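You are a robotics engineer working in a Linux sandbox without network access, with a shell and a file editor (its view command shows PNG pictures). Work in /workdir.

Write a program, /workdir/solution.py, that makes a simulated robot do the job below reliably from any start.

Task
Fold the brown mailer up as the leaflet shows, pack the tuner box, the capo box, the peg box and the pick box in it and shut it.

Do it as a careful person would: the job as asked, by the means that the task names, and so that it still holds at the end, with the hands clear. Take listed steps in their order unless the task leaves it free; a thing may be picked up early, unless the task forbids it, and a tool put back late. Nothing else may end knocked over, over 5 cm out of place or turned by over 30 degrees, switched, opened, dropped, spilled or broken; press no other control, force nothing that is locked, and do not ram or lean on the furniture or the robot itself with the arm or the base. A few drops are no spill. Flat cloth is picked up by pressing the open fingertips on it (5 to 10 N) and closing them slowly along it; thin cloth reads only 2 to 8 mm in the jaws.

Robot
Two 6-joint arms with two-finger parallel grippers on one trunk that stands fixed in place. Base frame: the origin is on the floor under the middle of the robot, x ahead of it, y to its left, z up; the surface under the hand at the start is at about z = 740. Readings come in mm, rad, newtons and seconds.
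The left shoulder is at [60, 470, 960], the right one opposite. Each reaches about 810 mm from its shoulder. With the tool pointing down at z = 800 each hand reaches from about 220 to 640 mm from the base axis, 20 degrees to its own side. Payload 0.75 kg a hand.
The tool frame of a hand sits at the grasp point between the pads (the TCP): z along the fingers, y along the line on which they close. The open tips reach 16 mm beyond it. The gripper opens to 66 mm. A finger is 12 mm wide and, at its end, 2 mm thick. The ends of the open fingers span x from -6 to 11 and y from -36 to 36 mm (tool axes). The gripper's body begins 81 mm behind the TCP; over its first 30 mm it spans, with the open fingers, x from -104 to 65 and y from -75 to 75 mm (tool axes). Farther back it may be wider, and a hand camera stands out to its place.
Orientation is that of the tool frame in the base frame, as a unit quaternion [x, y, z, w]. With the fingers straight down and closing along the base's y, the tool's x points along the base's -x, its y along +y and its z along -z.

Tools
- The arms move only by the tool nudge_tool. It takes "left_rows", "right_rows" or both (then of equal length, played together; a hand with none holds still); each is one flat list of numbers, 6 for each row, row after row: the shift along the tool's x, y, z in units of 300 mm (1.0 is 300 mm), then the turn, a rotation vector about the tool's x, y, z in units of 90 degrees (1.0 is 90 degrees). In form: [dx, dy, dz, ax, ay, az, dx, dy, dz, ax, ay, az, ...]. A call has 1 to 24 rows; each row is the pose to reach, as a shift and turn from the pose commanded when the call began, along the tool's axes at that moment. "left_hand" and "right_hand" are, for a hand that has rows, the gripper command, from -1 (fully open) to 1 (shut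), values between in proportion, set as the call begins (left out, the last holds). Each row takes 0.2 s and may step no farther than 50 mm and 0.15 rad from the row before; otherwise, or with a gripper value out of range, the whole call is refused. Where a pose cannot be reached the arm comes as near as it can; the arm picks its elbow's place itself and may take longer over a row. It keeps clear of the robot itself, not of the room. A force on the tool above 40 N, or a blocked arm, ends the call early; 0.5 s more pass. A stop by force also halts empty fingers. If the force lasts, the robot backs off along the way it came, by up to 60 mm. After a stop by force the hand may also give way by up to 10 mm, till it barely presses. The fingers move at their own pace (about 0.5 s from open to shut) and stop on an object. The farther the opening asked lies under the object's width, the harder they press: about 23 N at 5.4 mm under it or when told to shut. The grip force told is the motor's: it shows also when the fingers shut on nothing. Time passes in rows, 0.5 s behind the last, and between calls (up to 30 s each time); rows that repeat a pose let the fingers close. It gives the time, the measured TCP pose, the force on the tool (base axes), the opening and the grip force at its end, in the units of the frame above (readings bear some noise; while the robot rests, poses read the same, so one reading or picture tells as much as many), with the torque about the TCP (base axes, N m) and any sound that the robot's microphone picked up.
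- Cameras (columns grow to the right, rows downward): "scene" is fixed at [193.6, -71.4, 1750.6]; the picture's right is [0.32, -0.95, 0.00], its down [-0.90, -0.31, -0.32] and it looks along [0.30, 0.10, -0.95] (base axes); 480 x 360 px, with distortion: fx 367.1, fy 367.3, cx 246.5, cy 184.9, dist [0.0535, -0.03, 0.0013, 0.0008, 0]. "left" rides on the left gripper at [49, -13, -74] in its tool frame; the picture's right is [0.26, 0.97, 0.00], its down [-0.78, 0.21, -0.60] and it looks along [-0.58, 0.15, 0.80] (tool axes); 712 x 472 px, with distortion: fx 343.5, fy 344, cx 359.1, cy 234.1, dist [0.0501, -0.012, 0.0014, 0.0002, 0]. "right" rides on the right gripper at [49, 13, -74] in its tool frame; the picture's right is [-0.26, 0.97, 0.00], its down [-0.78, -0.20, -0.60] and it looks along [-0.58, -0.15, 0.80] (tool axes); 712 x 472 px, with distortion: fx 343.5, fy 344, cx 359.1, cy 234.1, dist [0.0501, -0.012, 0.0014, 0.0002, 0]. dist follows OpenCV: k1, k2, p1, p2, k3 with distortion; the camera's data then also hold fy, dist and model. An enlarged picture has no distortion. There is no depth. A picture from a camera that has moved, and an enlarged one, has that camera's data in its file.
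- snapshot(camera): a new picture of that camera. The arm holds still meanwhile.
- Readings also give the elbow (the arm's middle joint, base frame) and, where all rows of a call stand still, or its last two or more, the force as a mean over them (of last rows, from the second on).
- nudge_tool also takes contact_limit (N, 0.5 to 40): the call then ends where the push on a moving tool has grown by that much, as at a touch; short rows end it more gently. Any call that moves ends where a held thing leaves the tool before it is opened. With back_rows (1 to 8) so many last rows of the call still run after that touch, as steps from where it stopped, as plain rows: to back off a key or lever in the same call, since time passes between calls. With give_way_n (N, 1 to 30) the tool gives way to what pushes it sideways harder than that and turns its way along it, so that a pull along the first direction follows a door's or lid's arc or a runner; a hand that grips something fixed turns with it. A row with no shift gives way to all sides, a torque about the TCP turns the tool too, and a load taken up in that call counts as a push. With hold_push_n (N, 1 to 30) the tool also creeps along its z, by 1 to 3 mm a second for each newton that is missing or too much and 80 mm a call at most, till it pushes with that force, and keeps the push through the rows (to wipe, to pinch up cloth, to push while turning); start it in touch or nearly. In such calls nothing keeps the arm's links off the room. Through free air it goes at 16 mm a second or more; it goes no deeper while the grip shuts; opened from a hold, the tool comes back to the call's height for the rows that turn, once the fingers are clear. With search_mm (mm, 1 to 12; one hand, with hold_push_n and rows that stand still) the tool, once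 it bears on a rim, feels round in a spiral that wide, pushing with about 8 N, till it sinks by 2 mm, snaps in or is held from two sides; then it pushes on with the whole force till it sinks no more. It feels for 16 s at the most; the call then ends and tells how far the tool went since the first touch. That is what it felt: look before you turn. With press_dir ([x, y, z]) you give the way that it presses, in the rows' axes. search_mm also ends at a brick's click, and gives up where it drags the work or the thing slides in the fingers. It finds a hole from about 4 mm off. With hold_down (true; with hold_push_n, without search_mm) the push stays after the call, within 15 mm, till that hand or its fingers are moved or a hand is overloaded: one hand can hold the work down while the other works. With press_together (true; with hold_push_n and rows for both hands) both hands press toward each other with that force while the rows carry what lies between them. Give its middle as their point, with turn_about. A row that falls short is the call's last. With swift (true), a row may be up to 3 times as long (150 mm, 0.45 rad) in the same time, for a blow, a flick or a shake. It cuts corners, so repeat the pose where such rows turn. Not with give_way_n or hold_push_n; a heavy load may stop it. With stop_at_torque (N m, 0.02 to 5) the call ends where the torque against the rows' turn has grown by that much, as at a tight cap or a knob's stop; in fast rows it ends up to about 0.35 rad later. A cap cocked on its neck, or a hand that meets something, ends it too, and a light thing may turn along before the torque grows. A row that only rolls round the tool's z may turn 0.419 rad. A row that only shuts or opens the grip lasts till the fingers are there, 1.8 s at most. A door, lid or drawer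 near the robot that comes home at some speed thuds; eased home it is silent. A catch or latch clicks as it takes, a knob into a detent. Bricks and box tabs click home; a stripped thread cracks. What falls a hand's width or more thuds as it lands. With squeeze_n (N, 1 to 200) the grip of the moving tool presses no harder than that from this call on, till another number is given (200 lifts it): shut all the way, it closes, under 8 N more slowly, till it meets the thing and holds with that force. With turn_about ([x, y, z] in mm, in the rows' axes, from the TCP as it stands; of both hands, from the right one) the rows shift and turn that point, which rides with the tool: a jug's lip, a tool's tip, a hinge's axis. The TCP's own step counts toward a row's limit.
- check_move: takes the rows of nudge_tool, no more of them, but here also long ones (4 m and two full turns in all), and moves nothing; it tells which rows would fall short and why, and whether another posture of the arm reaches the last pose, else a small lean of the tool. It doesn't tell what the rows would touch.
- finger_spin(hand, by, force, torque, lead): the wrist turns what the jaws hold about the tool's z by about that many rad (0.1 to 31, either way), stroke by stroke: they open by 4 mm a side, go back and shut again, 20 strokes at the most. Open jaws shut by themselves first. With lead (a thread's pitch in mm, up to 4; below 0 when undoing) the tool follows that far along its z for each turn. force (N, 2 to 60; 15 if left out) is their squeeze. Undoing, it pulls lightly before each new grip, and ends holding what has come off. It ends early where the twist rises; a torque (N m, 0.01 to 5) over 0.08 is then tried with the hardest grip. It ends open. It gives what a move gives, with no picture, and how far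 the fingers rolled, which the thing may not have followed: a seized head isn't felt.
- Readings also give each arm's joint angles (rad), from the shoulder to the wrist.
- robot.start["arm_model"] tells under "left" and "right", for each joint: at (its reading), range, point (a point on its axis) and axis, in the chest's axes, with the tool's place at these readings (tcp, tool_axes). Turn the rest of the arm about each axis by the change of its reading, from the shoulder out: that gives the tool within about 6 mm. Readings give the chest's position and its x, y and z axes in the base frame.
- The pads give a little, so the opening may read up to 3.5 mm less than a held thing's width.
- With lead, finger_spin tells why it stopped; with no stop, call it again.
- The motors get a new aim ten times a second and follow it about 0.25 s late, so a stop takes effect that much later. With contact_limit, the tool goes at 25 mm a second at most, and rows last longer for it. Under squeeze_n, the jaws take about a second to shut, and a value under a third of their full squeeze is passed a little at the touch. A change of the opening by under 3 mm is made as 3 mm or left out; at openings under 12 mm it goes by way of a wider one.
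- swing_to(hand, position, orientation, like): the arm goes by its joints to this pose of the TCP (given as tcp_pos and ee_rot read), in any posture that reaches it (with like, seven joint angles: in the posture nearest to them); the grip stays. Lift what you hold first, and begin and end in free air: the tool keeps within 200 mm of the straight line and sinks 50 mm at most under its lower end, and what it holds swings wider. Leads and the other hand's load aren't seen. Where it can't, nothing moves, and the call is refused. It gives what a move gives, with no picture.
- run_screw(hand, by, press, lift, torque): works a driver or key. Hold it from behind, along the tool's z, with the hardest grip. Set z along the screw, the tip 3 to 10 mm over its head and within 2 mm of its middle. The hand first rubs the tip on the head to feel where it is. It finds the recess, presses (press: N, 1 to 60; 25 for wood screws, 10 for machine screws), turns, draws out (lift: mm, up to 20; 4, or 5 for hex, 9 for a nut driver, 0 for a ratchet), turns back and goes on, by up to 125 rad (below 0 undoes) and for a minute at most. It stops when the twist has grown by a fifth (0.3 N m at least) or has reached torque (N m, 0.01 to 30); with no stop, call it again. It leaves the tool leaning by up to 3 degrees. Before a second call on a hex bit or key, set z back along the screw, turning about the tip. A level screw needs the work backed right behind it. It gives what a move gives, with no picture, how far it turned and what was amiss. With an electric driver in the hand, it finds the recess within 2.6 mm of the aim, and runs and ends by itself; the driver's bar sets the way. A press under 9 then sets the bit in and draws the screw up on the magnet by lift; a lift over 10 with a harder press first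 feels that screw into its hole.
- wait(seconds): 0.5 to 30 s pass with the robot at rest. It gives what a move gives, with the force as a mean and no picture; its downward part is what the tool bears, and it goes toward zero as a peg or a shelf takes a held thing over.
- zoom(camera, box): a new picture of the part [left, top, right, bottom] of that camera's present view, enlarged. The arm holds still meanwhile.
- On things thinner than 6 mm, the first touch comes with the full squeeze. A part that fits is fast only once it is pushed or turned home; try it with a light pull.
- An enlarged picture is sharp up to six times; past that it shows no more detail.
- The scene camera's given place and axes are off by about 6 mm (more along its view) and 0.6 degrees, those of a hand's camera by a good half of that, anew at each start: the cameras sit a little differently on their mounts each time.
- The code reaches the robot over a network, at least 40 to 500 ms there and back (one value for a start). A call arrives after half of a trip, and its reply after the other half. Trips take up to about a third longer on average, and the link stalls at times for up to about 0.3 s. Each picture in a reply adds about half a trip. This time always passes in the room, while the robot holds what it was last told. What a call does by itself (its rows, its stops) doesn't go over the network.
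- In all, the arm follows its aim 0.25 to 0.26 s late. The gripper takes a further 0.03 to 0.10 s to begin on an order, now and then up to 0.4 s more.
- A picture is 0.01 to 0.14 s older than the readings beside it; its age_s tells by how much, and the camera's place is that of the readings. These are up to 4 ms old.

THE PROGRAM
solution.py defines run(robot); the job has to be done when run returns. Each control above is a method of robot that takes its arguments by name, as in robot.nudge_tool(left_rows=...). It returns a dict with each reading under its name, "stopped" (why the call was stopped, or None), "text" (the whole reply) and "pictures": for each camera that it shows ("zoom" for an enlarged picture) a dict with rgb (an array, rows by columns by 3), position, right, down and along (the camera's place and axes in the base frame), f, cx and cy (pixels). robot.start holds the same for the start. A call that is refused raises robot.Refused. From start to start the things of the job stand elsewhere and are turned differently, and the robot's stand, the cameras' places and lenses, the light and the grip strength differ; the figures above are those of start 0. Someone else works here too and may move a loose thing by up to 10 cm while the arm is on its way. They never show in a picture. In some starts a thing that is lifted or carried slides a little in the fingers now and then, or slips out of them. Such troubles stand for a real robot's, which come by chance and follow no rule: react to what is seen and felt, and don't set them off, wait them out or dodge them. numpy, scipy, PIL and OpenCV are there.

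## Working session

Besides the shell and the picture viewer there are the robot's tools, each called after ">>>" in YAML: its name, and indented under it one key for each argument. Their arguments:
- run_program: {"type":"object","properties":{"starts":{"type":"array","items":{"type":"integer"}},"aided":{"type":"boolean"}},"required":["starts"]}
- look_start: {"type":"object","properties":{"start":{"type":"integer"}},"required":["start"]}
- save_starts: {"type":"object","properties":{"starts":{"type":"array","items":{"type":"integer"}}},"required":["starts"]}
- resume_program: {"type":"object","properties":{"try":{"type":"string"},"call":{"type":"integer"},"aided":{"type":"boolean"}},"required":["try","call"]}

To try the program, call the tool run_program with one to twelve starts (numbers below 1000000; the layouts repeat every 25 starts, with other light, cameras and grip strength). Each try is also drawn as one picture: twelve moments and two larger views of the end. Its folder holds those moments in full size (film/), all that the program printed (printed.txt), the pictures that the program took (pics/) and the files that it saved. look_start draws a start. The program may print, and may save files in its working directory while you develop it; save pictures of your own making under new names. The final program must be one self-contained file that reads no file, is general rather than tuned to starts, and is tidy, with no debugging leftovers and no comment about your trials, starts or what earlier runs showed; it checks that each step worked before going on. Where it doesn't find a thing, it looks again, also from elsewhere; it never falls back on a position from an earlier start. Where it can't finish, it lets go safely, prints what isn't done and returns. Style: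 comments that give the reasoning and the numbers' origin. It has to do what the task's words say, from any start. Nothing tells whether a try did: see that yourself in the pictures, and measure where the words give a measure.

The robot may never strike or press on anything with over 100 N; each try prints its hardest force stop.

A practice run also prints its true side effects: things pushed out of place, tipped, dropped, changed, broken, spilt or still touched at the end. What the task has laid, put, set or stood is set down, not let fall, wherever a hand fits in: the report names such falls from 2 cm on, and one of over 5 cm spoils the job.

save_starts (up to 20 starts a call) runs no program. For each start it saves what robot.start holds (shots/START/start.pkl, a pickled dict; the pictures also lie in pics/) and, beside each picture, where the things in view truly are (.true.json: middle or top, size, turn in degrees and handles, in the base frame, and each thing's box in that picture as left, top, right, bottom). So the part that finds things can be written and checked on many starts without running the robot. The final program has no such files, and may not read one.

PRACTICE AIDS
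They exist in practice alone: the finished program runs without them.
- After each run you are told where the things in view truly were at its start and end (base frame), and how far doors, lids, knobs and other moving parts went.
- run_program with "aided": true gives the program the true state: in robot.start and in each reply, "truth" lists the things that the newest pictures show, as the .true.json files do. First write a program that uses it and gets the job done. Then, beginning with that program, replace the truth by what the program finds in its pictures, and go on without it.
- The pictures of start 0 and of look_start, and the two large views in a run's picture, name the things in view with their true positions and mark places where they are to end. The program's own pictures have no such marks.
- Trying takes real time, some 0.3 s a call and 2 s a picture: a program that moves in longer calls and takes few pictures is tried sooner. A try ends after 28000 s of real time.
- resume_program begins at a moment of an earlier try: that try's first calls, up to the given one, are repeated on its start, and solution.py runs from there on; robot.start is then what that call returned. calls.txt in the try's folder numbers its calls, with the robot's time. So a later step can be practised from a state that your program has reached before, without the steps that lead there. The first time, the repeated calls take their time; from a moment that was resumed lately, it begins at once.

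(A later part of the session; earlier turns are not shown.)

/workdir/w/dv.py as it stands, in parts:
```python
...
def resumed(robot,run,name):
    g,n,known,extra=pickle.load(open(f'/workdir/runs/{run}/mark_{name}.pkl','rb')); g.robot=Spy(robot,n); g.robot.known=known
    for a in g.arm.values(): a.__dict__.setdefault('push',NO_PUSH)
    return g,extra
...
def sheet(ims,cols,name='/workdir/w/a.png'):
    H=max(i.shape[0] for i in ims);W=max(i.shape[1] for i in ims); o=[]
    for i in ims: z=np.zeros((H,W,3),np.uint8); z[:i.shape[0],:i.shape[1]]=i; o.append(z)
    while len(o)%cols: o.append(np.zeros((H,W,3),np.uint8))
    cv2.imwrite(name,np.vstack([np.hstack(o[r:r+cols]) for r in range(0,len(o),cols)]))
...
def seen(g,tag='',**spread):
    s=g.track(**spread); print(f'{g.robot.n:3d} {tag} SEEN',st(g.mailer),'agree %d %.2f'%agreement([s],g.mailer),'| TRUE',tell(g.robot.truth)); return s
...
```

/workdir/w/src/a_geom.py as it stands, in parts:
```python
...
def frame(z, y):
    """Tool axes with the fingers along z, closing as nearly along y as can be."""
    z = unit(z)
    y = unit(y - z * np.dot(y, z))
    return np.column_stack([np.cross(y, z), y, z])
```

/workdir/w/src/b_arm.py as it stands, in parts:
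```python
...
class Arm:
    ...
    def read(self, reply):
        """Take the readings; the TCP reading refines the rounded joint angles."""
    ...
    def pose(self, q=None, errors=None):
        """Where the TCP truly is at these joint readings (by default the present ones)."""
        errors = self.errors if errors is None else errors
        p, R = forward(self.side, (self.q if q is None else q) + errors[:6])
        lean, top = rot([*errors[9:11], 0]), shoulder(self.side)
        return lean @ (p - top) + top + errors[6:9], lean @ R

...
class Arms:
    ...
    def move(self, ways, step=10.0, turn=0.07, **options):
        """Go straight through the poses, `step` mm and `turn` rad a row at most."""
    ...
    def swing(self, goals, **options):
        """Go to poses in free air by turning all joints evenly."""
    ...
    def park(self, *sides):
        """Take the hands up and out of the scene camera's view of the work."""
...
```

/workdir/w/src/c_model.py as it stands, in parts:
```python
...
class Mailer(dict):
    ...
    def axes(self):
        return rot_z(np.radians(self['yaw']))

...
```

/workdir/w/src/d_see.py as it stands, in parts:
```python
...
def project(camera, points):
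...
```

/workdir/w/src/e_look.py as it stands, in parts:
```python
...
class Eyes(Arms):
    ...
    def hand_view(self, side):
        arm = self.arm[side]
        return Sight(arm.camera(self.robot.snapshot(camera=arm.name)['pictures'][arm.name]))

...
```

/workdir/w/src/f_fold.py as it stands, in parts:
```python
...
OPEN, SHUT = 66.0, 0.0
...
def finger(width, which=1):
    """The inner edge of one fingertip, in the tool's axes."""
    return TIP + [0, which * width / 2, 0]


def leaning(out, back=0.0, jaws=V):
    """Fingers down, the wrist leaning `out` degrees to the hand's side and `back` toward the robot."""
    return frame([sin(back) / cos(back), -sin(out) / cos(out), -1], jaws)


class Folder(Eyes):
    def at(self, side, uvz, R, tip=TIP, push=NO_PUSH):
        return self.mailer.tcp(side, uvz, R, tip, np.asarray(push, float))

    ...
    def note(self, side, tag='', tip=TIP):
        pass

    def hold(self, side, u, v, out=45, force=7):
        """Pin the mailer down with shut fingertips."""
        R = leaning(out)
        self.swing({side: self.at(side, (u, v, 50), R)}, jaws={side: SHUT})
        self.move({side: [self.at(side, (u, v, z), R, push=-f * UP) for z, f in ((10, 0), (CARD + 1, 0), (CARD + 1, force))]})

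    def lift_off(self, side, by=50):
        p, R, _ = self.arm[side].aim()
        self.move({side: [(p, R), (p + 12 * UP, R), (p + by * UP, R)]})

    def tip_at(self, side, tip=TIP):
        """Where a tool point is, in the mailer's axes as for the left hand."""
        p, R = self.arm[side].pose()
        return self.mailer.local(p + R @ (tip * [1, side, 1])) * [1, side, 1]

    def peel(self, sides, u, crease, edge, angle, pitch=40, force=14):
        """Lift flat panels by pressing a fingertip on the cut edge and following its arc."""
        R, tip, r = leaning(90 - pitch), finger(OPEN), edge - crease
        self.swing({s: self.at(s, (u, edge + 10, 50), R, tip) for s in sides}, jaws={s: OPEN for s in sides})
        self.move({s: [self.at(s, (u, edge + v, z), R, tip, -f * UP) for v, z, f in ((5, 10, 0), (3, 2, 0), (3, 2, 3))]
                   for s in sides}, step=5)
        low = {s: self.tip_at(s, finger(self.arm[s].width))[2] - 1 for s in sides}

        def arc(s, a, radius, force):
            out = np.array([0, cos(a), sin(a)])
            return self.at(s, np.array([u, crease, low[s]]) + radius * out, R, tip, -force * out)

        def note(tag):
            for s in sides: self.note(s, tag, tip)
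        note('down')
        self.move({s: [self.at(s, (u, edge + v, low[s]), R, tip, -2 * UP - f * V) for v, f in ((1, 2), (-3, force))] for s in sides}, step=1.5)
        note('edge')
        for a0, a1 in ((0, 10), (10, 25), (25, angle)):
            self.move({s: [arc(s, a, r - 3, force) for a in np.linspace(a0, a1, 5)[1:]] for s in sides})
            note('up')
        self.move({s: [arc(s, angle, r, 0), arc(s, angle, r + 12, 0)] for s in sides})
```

```bash
cd /workdir; cat >> w/dv.py <<'E'

SHOTS=[]
def tipshot(g,side,tip=TIP,half=60,cam=None,tag=''):
    a=g.arm[side]; p,R=a.pose(); c=g.arm[cam or side]
    camera=c.camera(g.robot.r.start['pictures'].get(c.name) or g.hand_view(c.side).camera)
    x,y=project(camera,p+R@(tip*[1,side,1]))
    im=g.robot.zoom(camera=c.name,box=[int(x-half),int(y-half*.66),int(x+half),int(y+half*.66)])['pictures']['zoom']['rgb']
    im=cv2.resize((255*(im/255.)**.7).astype(np.uint8)[:,:,::-1],(480,318),interpolation=cv2.INTER_AREA)
    cv2.putText(im,f'{g.robot.n} {tag}',(3,14),0,0.5,(0,0,255),1); SHOTS.append(im); sheet(SHOTS,3)
E
cat > solution.py <<'E'
import sys
sys.path.insert(0,'/workdir/w')
from dv import *
def run(robot):
    g,_=resumed(robot,'016_start18','flat')
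    g.robot.r.start['pictures']['left']=g.hand_view(LEFT).camera
    s=LEFT
    for u,pitch in ((78,40),(-78,70)):
        crease,edge=EAR_V,140.2
        g.hold(-s,u,-40,force=8)
        R, tip, r = leaning(90 - pitch), finger(OPEN), edge - crease
        g.swing({s: g.at(s, (u, edge + 10, 50), R, tip)}, jaws={s: OPEN})
        g.move({s: [g.at(s, (u, edge + v, z), R, tip, -f * UP) for v, z, f in ((3, 10, 0), (1.5, 2, 0), (1.5, 2, 3))]}, step=5)
        g.note(s, 'down', tip)
        p,Rr,F=g.arm[-s].aim()
        g.move({-s:[(p+[0,6,0],Rr,F+[0,5,0])]},step=2)
        g.note(s, 'drag', tip); g.note(-s,'hold'); tipshot(g,s,tip,tag='drag')
        _,v0,low = g.tip_at(s, finger(g.arm[s].width))
        def arc(a, radius, force):
            out = np.array([0, cos(a), sin(a)])
            return g.at(s, np.array([u, v0-r, low]) + radius * out, R, tip, -force * out)
        g.move({s:[g.at(s,(u,v0-2,low-1),R,tip,-2*UP-9*V)]},step=1)
        g.note(s, 'edge', tip); g.note(-s,'hold'); tipshot(g,s,tip,tag='edge')
        for a in (5,12,22,35):
            g.move({s: [arc(a, r-2, 9)]},step=2)
            g.note(s, f'up{a}', tip); tipshot(g,s,tip,tag=f'up{a}')
        g.move({s: [arc(a, r, 0), arc(a, r + 12, 0)]})
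        g.lift_off(-s); g.park(); seen(g)
E
```

```text
(no output)
```

>>> resume_program:
  try: "runs/016_start18"
  call: 53
  aided: true

```text
start 18: the program ran to its end; ended at 204 s after 41 calls; force stops 0; side effects: none; picture: runs/025_start18/film.png
truly, at the start (base frame, mm): brown mailer middle [335.0, 63.0, 741.0], turned -85.0 degrees; tuner box middle [410.0, 318.0, 750.0], turned -73.0 degrees; brown mailer inside top [339.0, 63.0, 743.0], turned -85.0 degrees; capo box middle [515.0, 324.0, 749.0], turned -103.0 degrees; peg box middle [667.0, -271.0, 750.0], turned -94.0 degrees; pick box middle [432.0, -187.0, 749.0], turned -87.0 degrees; brown mailer left lid wing middle [491.0, 181.0, 741.0], turned to 0.0 degrees (shut 90.0, open 0.0); brown mailer left back ear middle [406.0, 185.0, 741.0], turned to 0.0 degrees (shut 90.0, open 0.0); brown mailer right wall top middle [349.0, -90.0, 741.0], turned to 0.0 degrees (shut 90.0, open 0.0); brown mailer right inner wall middle [352.0, -121.0, 741.0], turned to 0.0 degrees (shut 90.0, open 0.0); brown mailer right outer wall middle [346.0, -59.0, 741.0], turned to -0.0 degrees (shut 90.0, open 0.0); brown mailer left inner wall middle [317.0, 247.0, 741.0], turned to 0.0 degrees (shut 90.0, open 0.0); brown mailer right front ear middle [263.0, -59.0, 741.0], turned to -0.0 degrees (shut 90.0, open 0.0); brown mailer left wall top middle [320.0, 216.0, 741.0], turned to 0.0 degrees (shut 90.0, open 0.0); brown mailer right back ear middle [428.0, -43.0, 741.0], turned to 0.0 degrees (shut 90.0, open 0.0); brown mailer left outer wall middle [323.0, 184.0, 741.0], turned to -0.0 degrees (shut 90.0, open 0.0)
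truly, at the end (base frame, mm): brown mailer middle [350.0, 8.0, 742.0], turned -90.0 degrees; tuner box middle [410.0, 318.0, 750.0], turned -73.0 degrees; brown mailer inside top [354.0, 8.0, 743.0], turned -90.0 degrees; capo box middle [515.0, 324.0, 749.0], turned -103.0 degrees; peg box middle [667.0, -271.0, 750.0], turned -94.0 degrees; pick box middle [432.0, -187.0, 749.0], turned -87.0 degrees; brown mailer left inner wall middle [350.0, 193.0, 742.0], turned to -0.0 degrees (shut 90.0, open 0.0); brown mailer right inner wall middle [349.0, -177.0, 742.0], turned to 0.0 degrees (shut 90.0, open 0.0); brown mailer left wall top middle [350.0, 162.0, 742.0], turned to -0.0 degrees (shut 90.0, open 0.0); brown mailer right wall top middle [349.0, -146.0, 742.0], turned to -0.0 degrees (shut 90.0, open 0.0); brown mailer left front ear middle [267.0, 122.0, 746.0], turned to 10.5 degrees (shut 90.0, open 0.0); brown mailer left outer wall middle [350.0, 130.0, 742.0], turned to 0.1 degrees (shut 90.0, open 0.0); brown mailer right outer wall middle [349.0, -114.0, 742.0], turned to 0.0 degrees (shut 90.0, open 0.0); brown mailer right front ear middle [267.0, -106.0, 742.0], turned to 0.0 degrees (shut 90.0, open 0.0); brown mailer left back ear middle [432.0, 122.0, 742.0], turned to 0.1 degrees (shut 90.0, open 0.0); brown mailer right back ear middle [432.0, -107.0, 742.0], turned to 0.1 degrees (shut 90.0, open 0.0)
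truly, parts that move: brown mailer left lid wing turns from 90 (shut) to 0 (open) degrees: 0 at the start, 0 to 0.1 on the way, 0.1 at the end; brown mailer left back ear turns from 90 (shut) to 0 (open) degrees: 0 at the start, 0 to 3.3 on the way, 0.1 at the end; brown mailer right wall top turns from 90 (shut) to 0 (open) degrees: 0 at the start, -0.1 to 0 on the way, -0 at the end; brown mailer right inner wall turns from 90 (shut) to 0 (open) degrees: 0 at the start, 0 to 0 on the way, 0 at the end; brown mailer right outer wall turns from 90 (shut) to 0 (open) degrees: -0 at the start, -0 to 0.1 on the way, 0 at the end; brown mailer left inner wall turns from 90 (shut) to 0 (open) degrees: 0 at the start, 0 to 0 on the way, -0 at the end; brown mailer right front ear turns from 90 (shut) to 0 (open) degrees: -0 at the start, -0 to -0 on the way, 0 at the end; brown mailer left wall top turns from 90 (shut) to 0 (open) degrees: 0 at the start, 0 to 0 on the way, -0 at the end
 58 down l tip [ 77.3 143.1   2.1] lag [ 0.7 -1.4 -0.1] F [-3.  1.  7.] w 64.4  @346,4,1
 59 drag l tip [ 79.1 145.4   2. ] lag [-1.1 -3.7 -0. ] F [-4.  3.  6.] w 64.4  @348,9,0
 59 hold r tip [78.1 44.3  2.4] lag [0.  1.7 1.6] F [-1. -6. 11.] w 0.0  @348,9,0
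 61 edge l tip [ 81.7 144.    4.5] lag [-3.7 -1.1 -2.9] F [-3. 14.  3.] w 65.9 backearL=2 @348,9,0
 61 hold r tip [78.5 43.9  2.5] lag [-0.4  2.1  1.5] F [-1. -7. 12.] w 0.0 backearL=2 @348,9,0
 63 up5 l tip [ 81.5 143.9   5.5] lag [-3.5 -1.2  1.3] F [ 6. 10. -4.] w 65.9 backearL=3 @348,9,0
 65 up12 l tip [ 59.6 120.5  12.7] lag [18.4 21.4 -0. ] F [ 0. -1. -3.] w 65.9  @348,9,0
 67 up22 l tip [ 61.7 120.3  20.3] lag [16.3 19.1  0.3] F [ 2. -0. -2.] w 65.9  @348,9,0
 69 up35 l tip [ 60.9 121.   23.6] lag [17.1 13.2  6.6] F [ 0.  0. -2.] w 65.9  @348,9,0
 74  SEEN x=351.3 y=13.7 yaw=0.8 agree 333 0.97 | TRUE  @348,11,0
 78 down l tip [-79.1 143.2   1.7] lag [ 1.1 -1.5  0.3] F [-0.  1.  2.] w 65.1  @348,11,0
 79 drag l tip [-79.1 143.4   1.8] lag [ 1.1 -1.7  0.2] F [-1.  2.  5.] w 65.5  @349,13,0
 79 hold r tip [-77.2  45.4   3. ] lag [-0.7  0.6  1. ] F [-0. -5.  8.] w 0.0  @349,13,0
 81 edge l tip [-77.2 138.8   3.1] lag [-0.8  2.4 -2.2] F [-1. 12.  4.] w 65.9 frontearL=2 @350,9,0
 81 hold r tip [-76.4  45.    2.9] lag [-1.5  1.   1.1] F [-1. -8. 12.] w 0.0 frontearL=2 @350,9,0
 83 up5 l tip [-76.8 137.5   6.3] lag [-1.2  3.5 -0.3] F [ 0. 10. -2.] w 65.9 frontearL=5 @350,8,0
 85 up12 l tip [-77.  137.   10.6] lag [-1.   3.2  1.3] F [ 4.  7. -1.] w 65.9 frontearL=10 @350,8,0
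 87 up22 l tip [-77.1 135.2  18.1] lag [-0.9  2.4  1.8] F [ 0.  8. -3.] w 65.9 frontearL=19 @350,8,0
 89 up35 l tip [-77.2 131.   27.5] lag [-0.8  1.4  2. ] F [ 1.  5. -0.] w 65.9 frontearL=30 @350,8,0
 94  SEEN x=353.1 y=10.8 yaw=0.4 agree 333 0.96 | TRUE frontearL=10 @350,8,0
```

View /workdir/w/a.png

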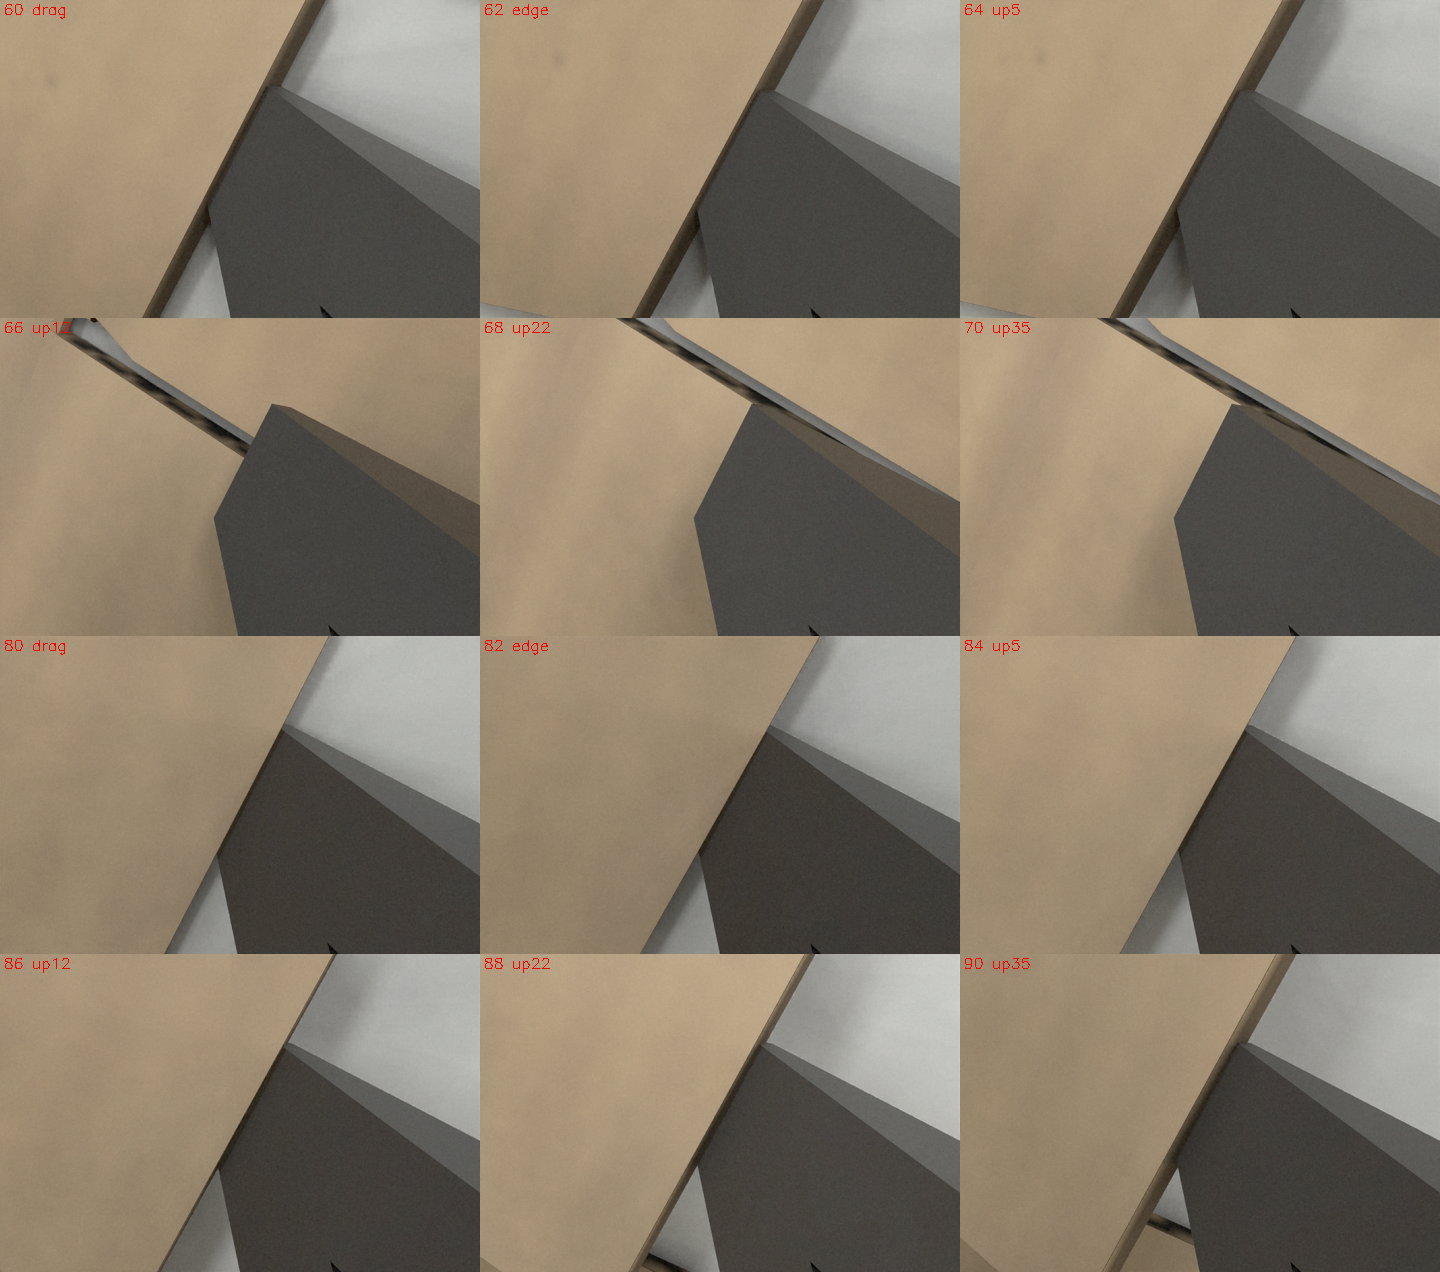

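```bash
cd /workdir
python3 - <<'E'
s=open('w/src/f_fold.py').read()
a=s.index('    def peel(')
s=s[:a]+'''    def peel(self, side, crease, out, r, angle, pitch=75, force=10, turn=0.4):
        """Lift a flat panel by pressing a fingertip on its cut edge and following its arc."""
        arm, crease = self.arm[side], np.array([*crease, 0.0])
        which = 1 if out @ (V + U) > 0 else -1
        tip = finger(OPEN, which)

        def arc(a, radius, push, z):
            radial, lean = out * cos(a) + UP * sin(a), pitch + turn * a
            R = frame(-out * cos(lean) - UP * sin(lean), which * (out * sin(lean) - UP * cos(lean)) * -1)
            return self.at(side, crease + radius * radial + z * UP, R, tip, push)

        self.swing({side: arc(0, r + 5, NO_PUSH, 50)}, jaws={side: OPEN})
        self.move({side: [arc(0, r + 3, NO_PUSH, 10), arc(0, r + 2, NO_PUSH, 1), arc(0, r + 2, -3 * UP, 1)]}, step=6)
        self.note(side, 'down', tip)
        p, R, push = self.arm[-side].aim()
        toward = self.mailer.axes() @ (out * [1, side, 1])
        self.move({-side: [(p + 5 * toward, R, push + 5 * toward)]}, step=2)
        planted = self.tip_at(side, finger(arm.width, which))
        r, low = min(r, (planted - crease) @ out - 3) , planted[2]
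        self.note(side, 'drag', tip)
        self.move({side: [arc(0, r, -2 * UP - force * out, low - 1)]}, step=1)
        self.note(side, 'edge', tip)
        self.move({side: [arc(a, r, -force * (out * cos(a) + UP * sin(a)), low) for a in (2, 5, *np.linspace(9, angle, 9))]})
        self.note(side, 'up', tip); self.note(-side, 'hold')
        self.move({side: [arc(angle, r + 3, NO_PUSH, low), arc(angle, r + 15, NO_PUSH, low)]})


'''
s=s.replace("""            R = frame(-out * cos(lean) - UP * sin(lean), which * (out * sin(lean) - UP * cos(lean)) * -1)
""","""            R = frame(-out * cos(lean) - UP * sin(lean), which * out)
""").replace("which = 1 if out @ (V + U) > 0 else -1","which = 1 if out @ (V - U) > 0 else -1")
open('w/src/f_fold.py','w').write(s)
E
cat > w/t1.py <<'E'
from dv import *
# which way does the tool's x (hand camera) point?
for out in (V,-U):
    which=1
    R=frame(-out*cos(75)-UP*sin(75),which*out); print(out,R[:,0],R[:,1])
E
cd w; python3 t1.py
```

```text
[0. 1. 0.] [-1.  0.  0.] [ 0.   1.  -0.3]
[-1. -0. -0.] [ 0. -1. -0.] [-1.   0.  -0.3]
```

```bash
cd /workdir; ls w w/src; wc -l w/src/*.py w/dv.py; cat solution.py
```

```text
w:
__pycache__
a.png
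b.png
base.py
cache
dev.py
dv.py
fits.pkl
flat.py
kin.py
m0.png
m1.png
m2.png
mo.py
model.py
mont.py
rig.py
src
t1.py
t2.py
top.py

w/src:
__pycache__
a_geom.py
b_arm.py
c_model.py
d_see.py
e_look.py
f_fold.py
   65 w/src/a_geom.py
  227 w/src/b_arm.py
   85 w/src/c_model.py
  213 w/src/d_see.py
  140 w/src/e_look.py
   88 w/src/f_fold.py
   72 w/dv.py
  890 total
import sys
sys.path.insert(0,'/workdir/w')
from dv import *
def run(robot):
    g,_=resumed(robot,'016_start18','flat')
    g.robot.r.start['pictures']['left']=g.hand_view(LEFT).camera
    s=LEFT
    for u,pitch in ((78,40),(-78,70)):
        crease,edge=EAR_V,140.2
        g.hold(-s,u,-40,force=8)
        R, tip, r = leaning(90 - pitch), finger(OPEN), edge - crease
        g.swing({s: g.at(s, (u, edge + 10, 50), R, tip)}, jaws={s: OPEN})
        g.move({s: [g.at(s, (u, edge + v, z), R, tip, -f * UP) for v, z, f in ((3, 10, 0), (1.5, 2, 0), (1.5, 2, 3))]}, step=5)
        g.note(s, 'down', tip)
        p,Rr,F=g.arm[-s].aim()
        g.move({-s:[(p+[0,6,0],Rr,F+[0,5,0])]},step=2)
        g.note(s, 'drag', tip); g.note(-s,'hold'); tipshot(g,s,tip,tag='drag')
        _,v0,low = g.tip_at(s, finger(g.arm[s].width))
        def arc(a, radius, force):
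            out = np.array([0, cos(a), sin(a)])
            return g.at(s, np.array([u, v0-r, low]) + radius * out, R, tip, -force * out)
        g.move({s:[g.at(s,(u,v0-2,low-1),R,tip,-2*UP-9*V)]},step=1)
        g.note(s, 'edge', tip); g.note(-s,'hold'); tipshot(g,s,tip,tag='edge')
        for a in (5,12,22,35):
            g.move({s: [arc(a, r-2, 9)]},step=2)
            g.note(s, f'up{a}', tip); tipshot(g,s,tip,tag=f'up{a}')
        g.move({s: [arc(a, r, 0), arc(a, r + 12, 0)]})
        g.lift_off(-s); g.park(); seen(g)
```

```bash
cd /workdir; cat w/src/a_geom.py w/src/b_arm.py
```

```text
from collections import namedtuple

import numpy as np
import cv2
from scipy.ndimage import map_coordinates
from scipy.optimize import least_squares
from scipy.spatial.transform import Rotation

# --------------------------------------------------------------------------
# Small geometry helpers. Lengths are in mm throughout.
# --------------------------------------------------------------------------
TABLE = 740.0                          # height of the table top, from the task
UP = np.array([0.0, 0.0, 1.0])
MIRROR = np.diag([1.0, -1.0, 1.0])
LEFT, RIGHT = 1, -1                    # a side is the sign of y
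HAND = {LEFT: 'left', RIGHT: 'right'}


class Trouble(Exception):
    """A step could not be done; the text says which."""


def sin(deg):
    return np.sin(np.radians(deg))


def cos(deg):
    return np.cos(np.radians(deg))


def unit(v):
    v = np.asarray(v, float)
    return v / np.linalg.norm(v)


def rot(v):
    """Rotation matrix of a rotation vector."""
    return cv2.Rodrigues(np.asarray(v, float))[0]


def rotvec(R):
    return Rotation.from_matrix(R).as_rotvec()


def rot_y(a):
    c, s = np.cos(a), np.sin(a)
    return np.array([[c, 0, s], [0, 1, 0], [-s, 0, c]])


def rot_z(a):
    c, s = np.cos(a), np.sin(a)
    return np.array([[c, -s, 0], [s, c, 0], [0, 0, 1]])


def wrap(a):
    return (a + np.pi) % (2 * np.pi) - np.pi


def frame(z, y):
    """Tool axes with the fingers along z, closing as nearly along y as can be."""
    z = unit(z)
    y = unit(y - z * np.dot(y, z))
    return np.column_stack([np.cross(y, z), y, z])


from a_geom import *
# --------------------------------------------------------------------------
# Kinematics. Link lengths and ranges are those of robot.start["arm_model"];
# its third joint never moves and is left out.
# --------------------------------------------------------------------------
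LOW = np.array([-3.054, -1.815, 0.035, -3.054, -1.832, -3.054])
HIGH = np.array([3.054, 1.222, 3.107, 3.054, 2.199, 3.054])
WRIST_DOWN = np.array([0, 0, 0, 0, 1.5, 0])      # picks the unflipped wrist
DOWN = frame(-UP, [0, 1, 0])

# A joint stops short of its aim by its friction (rad), and sags by its load
# (rad per mm of lever). Both are added to every command, which brings the
# fingertips from about 8 mm to about 1.5 mm of the wanted path.
FRICTION = np.array([2.7, 11.5, 6.5, 2.5, 2.5, 2.5]) * 1e-3
SAG = np.array([0, 38, 24, 25, 25, 0]) * 1e-6
# Stiffness of the joints (N mm per rad), from the force read against their lag.
STIFFNESS = np.array([65, 200, 190, 15, 45, 10]) * 1e3
NO_PUSH = np.zeros(3)


def shoulder(side):
    return np.array([60.0, 470.0 * side, 960.0])


def chain(side, q):
    """Points on the joint axes, the axes, and the pose of the TCP."""
    s, top = -side, shoulder(side)
    waist = rot_z(s * q[0])
    upper = waist @ rot_y(q[1])
    fore = upper @ rot_y(q[2])
    rolled = fore @ rot_z(s * q[3])
    tool = rolled @ rot_y(q[4]) @ rot_z(s * q[5])
    elbow = top + upper @ [60, 0, 300]
    wrist = elbow + 300 * fore[:, 2]
    points = np.array([top, top, elbow, elbow, wrist, wrist])
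    axes = np.array([s * UP, waist[:, 1], waist[:, 1], s * fore[:, 2], rolled[:, 1], s * tool[:, 2]])
    return points, axes, wrist + 200 * tool[:, 2], tool


def forward(side, q):
    return chain(side, q)[2:]


def postures(side, p, R):
    """Both wrist postures that give the pose, with the elbow up."""
    s, w = -side, p - 200 * R[:, 2] - shoulder(side)
    upper, bend = np.hypot(60, 300), np.arctan2(60, 300)
    c = (w @ w - upper ** 2 - 300 ** 2) / (600 * upper)
    if abs(c) > 1:
        return []
    e = np.arccos(c)
    q0 = np.arctan2(w[1], w[0])
    q1 = np.arctan2(np.hypot(w[0], w[1]), w[2]) - np.arctan2(300 * np.sin(e), upper + 300 * c) - bend
    M = (rot_z(q0) @ rot_y(q1 + e + bend)).T @ R
    q3, q4, q5 = np.arctan2(M[1, 2], M[0, 2]), np.arccos(np.clip(M[2, 2], -1, 1)), np.arctan2(M[2, 1], -M[2, 0])
    return [np.array([s * q0, q1, e + bend, s * q3, q4, s * q5]),
            np.array([s * q0, q1, e + bend, wrap(s * q3 + np.pi), -q4, wrap(s * q5 + np.pi)])]


def lead(side, q, push=NO_PUSH):
    """How far the command has to lead the joints to bear the arm's weight and push (N) with the fingertips."""
    points, axes, tcp, tool = chain(side, q)
    load = np.array([tcp, points[4], tcp, tcp, tcp, tcp])
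    return (SAG * np.cross(axes, load - points)[:, 2]
            + np.cross(axes, tcp + 16 * tool[:, 2] - points) @ push / STIFFNESS)


# What calibration finds for an arm, and how large each part may be: joint zeros
# (rad), the shoulder's place (mm) and lean (rad), the camera's place and turn.
ERROR_SPREAD = np.array([0.02, 0.01, 0.015, 0.05, 0.04, 0.05, 3, 3, 3, 0.007, 0.007,
                         3, 3, 3, 0.005, 0.005, 0.005])


Pose = namedtuple('Pose', 'p R push', defaults=[NO_PUSH])


class Arm:
    """One arm: its readings, its last command and its calibration."""

    def __init__(self, side, start):
        self.side, self.name = side, HAND[side]
        self.errors = np.zeros(len(ERROR_SPREAD))
        self.read(start)
        self.wanted = self.q.copy()             # what the joints should read
        self.push = NO_PUSH
        self.command = self.q + lead(side, self.q)
        self.in_step = False                    # is `command` known exactly?
        picture = start['pictures'][self.name]
        p, R = forward(side, self.q)
        view = np.column_stack([picture['right'], picture['down'], picture['along']])
        self.mount = R.T @ (picture['position'] - p), Rotation.from_matrix(R.T @ view).as_matrix()

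    def read(self, reply):
        """Take the readings; the TCP reading refines the rounded joint angles."""
        q = np.delete(np.array(reply[self.name + '_joint angles']), 2)
        p = np.array(reply[self.name + '_tcp_pos'])
        R = Rotation.from_quat(reply[self.name + '_ee_rot']).as_matrix()
        points, axes, tcp, tool = chain(self.side, q)
        J = np.vstack([np.cross(axes, tcp - points).T, 100 * axes.T, 30 * np.eye(6)])
        miss = np.r_[p - tcp, 100 * rotvec(R @ tool.T), np.zeros(6)]
        self.q = q + np.linalg.lstsq(J, miss, rcond=None)[0]
        self.width = reply[self.name + '_width']
        self.force = np.array(reply[self.name + '_wrist_force'])

    def pose(self, q=None, errors=None):
        """Where the TCP truly is at these joint readings (by default the present ones)."""
        errors = self.errors if errors is None else errors
        p, R = forward(self.side, (self.q if q is None else q) + errors[:6])
        lean, top = rot([*errors[9:11], 0]), shoulder(self.side)
        return lean @ (p - top) + top + errors[6:9], lean @ R

    def aim(self):
        """Where the TCP was last sent."""
        return Pose(*self.pose(self.wanted), self.push)

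    def joints_for(self, pose, near=WRIST_DOWN):
        """The joint readings at a true pose, or None if it is out of reach."""
        lean, top = rot([*self.errors[9:11], 0]).T, shoulder(self.side)
        found = postures(self.side, lean @ (pose[0] - top - self.errors[6:9]) + top, lean @ pose[1])
        found = [q - self.errors[:6] for q in found]
        found = [q for q in found if (q > LOW + 0.03).all() and (q < HIGH - 0.03).all()]
        return min(found, key=lambda q: np.abs(q - near).sum(), default=None)

    def need_joints(self, pose, near=WRIST_DOWN):
        q = self.joints_for(pose, near)
        if q is None:
            raise Trouble('the %s hand cannot reach %s' % (self.name, np.round(pose[0])))
        return q

    def camera(self, picture, q=None, errors=None):
        """The picture with its camera put where it truly was."""
        errors = self.errors if errors is None else errors
        p, R = self.pose(q, errors)
        view = R @ rot(errors[14:]) @ self.mount[1]
        return dict(picture, position=p + R @ (self.mount[0] + errors[11:14]),
                    right=view[:, 0], down=view[:, 1], along=view[:, 2])


class Arms:
    """Moves both arms along true paths. A `ways` maps a side to its poses."""

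    def __init__(self, robot):
        self.robot = robot
        self.arm = {side: Arm(side, robot.start) for side in HAND}

    def take(self, reply):
        for arm in self.arm.values():
            arm.read(reply)
        return reply

    def play(self, paths, jaws=None, **options):
        """Run paths of (joints, push), one entry a row. Returns why it stopped, or None."""
        count = max(len(path) for path in paths.values())
        plans = {}
        for side, path in paths.items():
            path = [(self.arm[side].wanted, self.arm[side].push), *path, *[path[-1]] * (count + 2 - len(path))]
            aims = np.array([q + lead(side, q, push) for q, push in path])
            way = np.clip(np.diff(aims, axis=0) / 3e-4, -1, 1)
            way[-2] = way[-3]                   # push till the joints are there, then relax
            plans[side] = [(*step, aim + FRICTION * w) for step, aim, w in zip(path[1:], aims[1:], way)]
        for side, width in (jaws or {}).items():
            options[HAND[side] + '_hand'] = float(np.clip(1 - width / 33, -1, 1))
        for part in np.array_split(np.arange(count + 2), (count + 25) // 24):
            for side, plan in plans.items():
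                arm = self.arm[side]
                p0, R0 = forward(side, arm.command)
                poses = [forward(side, plan[i][2]) for i in part]
                rows = [np.r_[R0.T @ (p - p0) / 300, rotvec(R0.T @ R) / (np.pi / 2)] for p, R in poses]
                options[arm.name + '_rows'] = np.concatenate(rows).tolist()
                arm.wanted, arm.push, arm.command = plan[part[-1]]
            reply = self.take(self.robot.nudge_tool(**options))
            if reply['stopped']:
                for side in plans:
                    arm = self.arm[side]
                    arm.wanted, arm.push, arm.in_step = arm.q, NO_PUSH, False
                    arm.command = arm.q + lead(side, arm.q)
                return reply['stopped']
        return None

    def move(self, ways, step=10.0, turn=0.07, **options):
        """Go straight through the poses, `step` mm and `turn` rad a row at most."""
        now = {side: self.arm[side].aim() for side in ways}
        paths = {side: [(self.arm[side].wanted, self.arm[side].push)] for side in ways}
        for k in range(max(len(way) for way in ways.values())):
            goal = {side: Pose(*way[min(k, len(way) - 1)]) for side, way in ways.items()}
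            spins = {side: rotvec(now[side].R.T @ goal[side].R) for side in ways}
            n = 1 + int(max(max(np.linalg.norm(goal[side].p - now[side].p) / step, np.linalg.norm(spins[side]) / turn,
                                np.linalg.norm(goal[side].push - now[side].push) / 6) for side in ways))
            for side, path in paths.items():
                (p, R, push), end = now[side], goal[side]
                for t in np.arange(1, n + 1) / n:
                    pose = p + t * (end.p - p), R @ rot(t * spins[side])
                    path.append((self.arm[side].need_joints(pose, path[-1][0]), push + t * (end.push - push)))
            now = goal
        return self.play({side: path[1:] for side, path in paths.items()}, **options)

    def swing(self, goals, **options):
        """Go to poses in free air by turning all joints evenly."""
        turns = {side: self.arm[side].need_joints(pose) - self.arm[side].wanted for side, pose in goals.items()}
        for n in range(1, 200):
            paths = {side: self.arm[side].wanted + np.outer(np.arange(n + 1) / n, d) for side, d in turns.items()}
            lines = [[forward(side, q) for q in path] for side, path in paths.items()]
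            # A row may step 50 mm and 0.15 rad; the rest is left for the friction term.
            if all(np.linalg.norm(a[0] - b[0]) < 32 and np.linalg.norm(rotvec(a[1].T @ b[1])) < 0.11
                   for line in lines for a, b in zip(line, line[1:])):
                break
        return self.play({side: [(q, NO_PUSH) for q in path[1:]] for side, path in paths.items()}, **options)

    def grip(self, jaws, **options):
        """Set the openings (mm) and give the fingers time to get there."""
        return self.play({side: [(self.arm[side].wanted, self.arm[side].push)] * 3 for side in jaws}, jaws, **options)

    def park(self, *sides):
        """Take the hands up and out of the scene camera's view of the work."""
        goals = {side: (np.array([290.0, 390.0 * side, 1010.0]), DOWN) for side in sides or HAND}
        self.swing(goals)
        for side in goals:
            arm = self.arm[side]
            if not arm.in_step:
                # Rows count from the last command, which is not reported; swing_to sets it.
                p, R = forward(side, arm.command)
                self.take(self.robot.swing_to(hand=arm.name, position=p.tolist(),
                                              orientation=Rotation.from_matrix(R).as_quat().tolist(),
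                                              like=np.insert(arm.command, 2, 0).tolist()))
                arm.in_step = True
```

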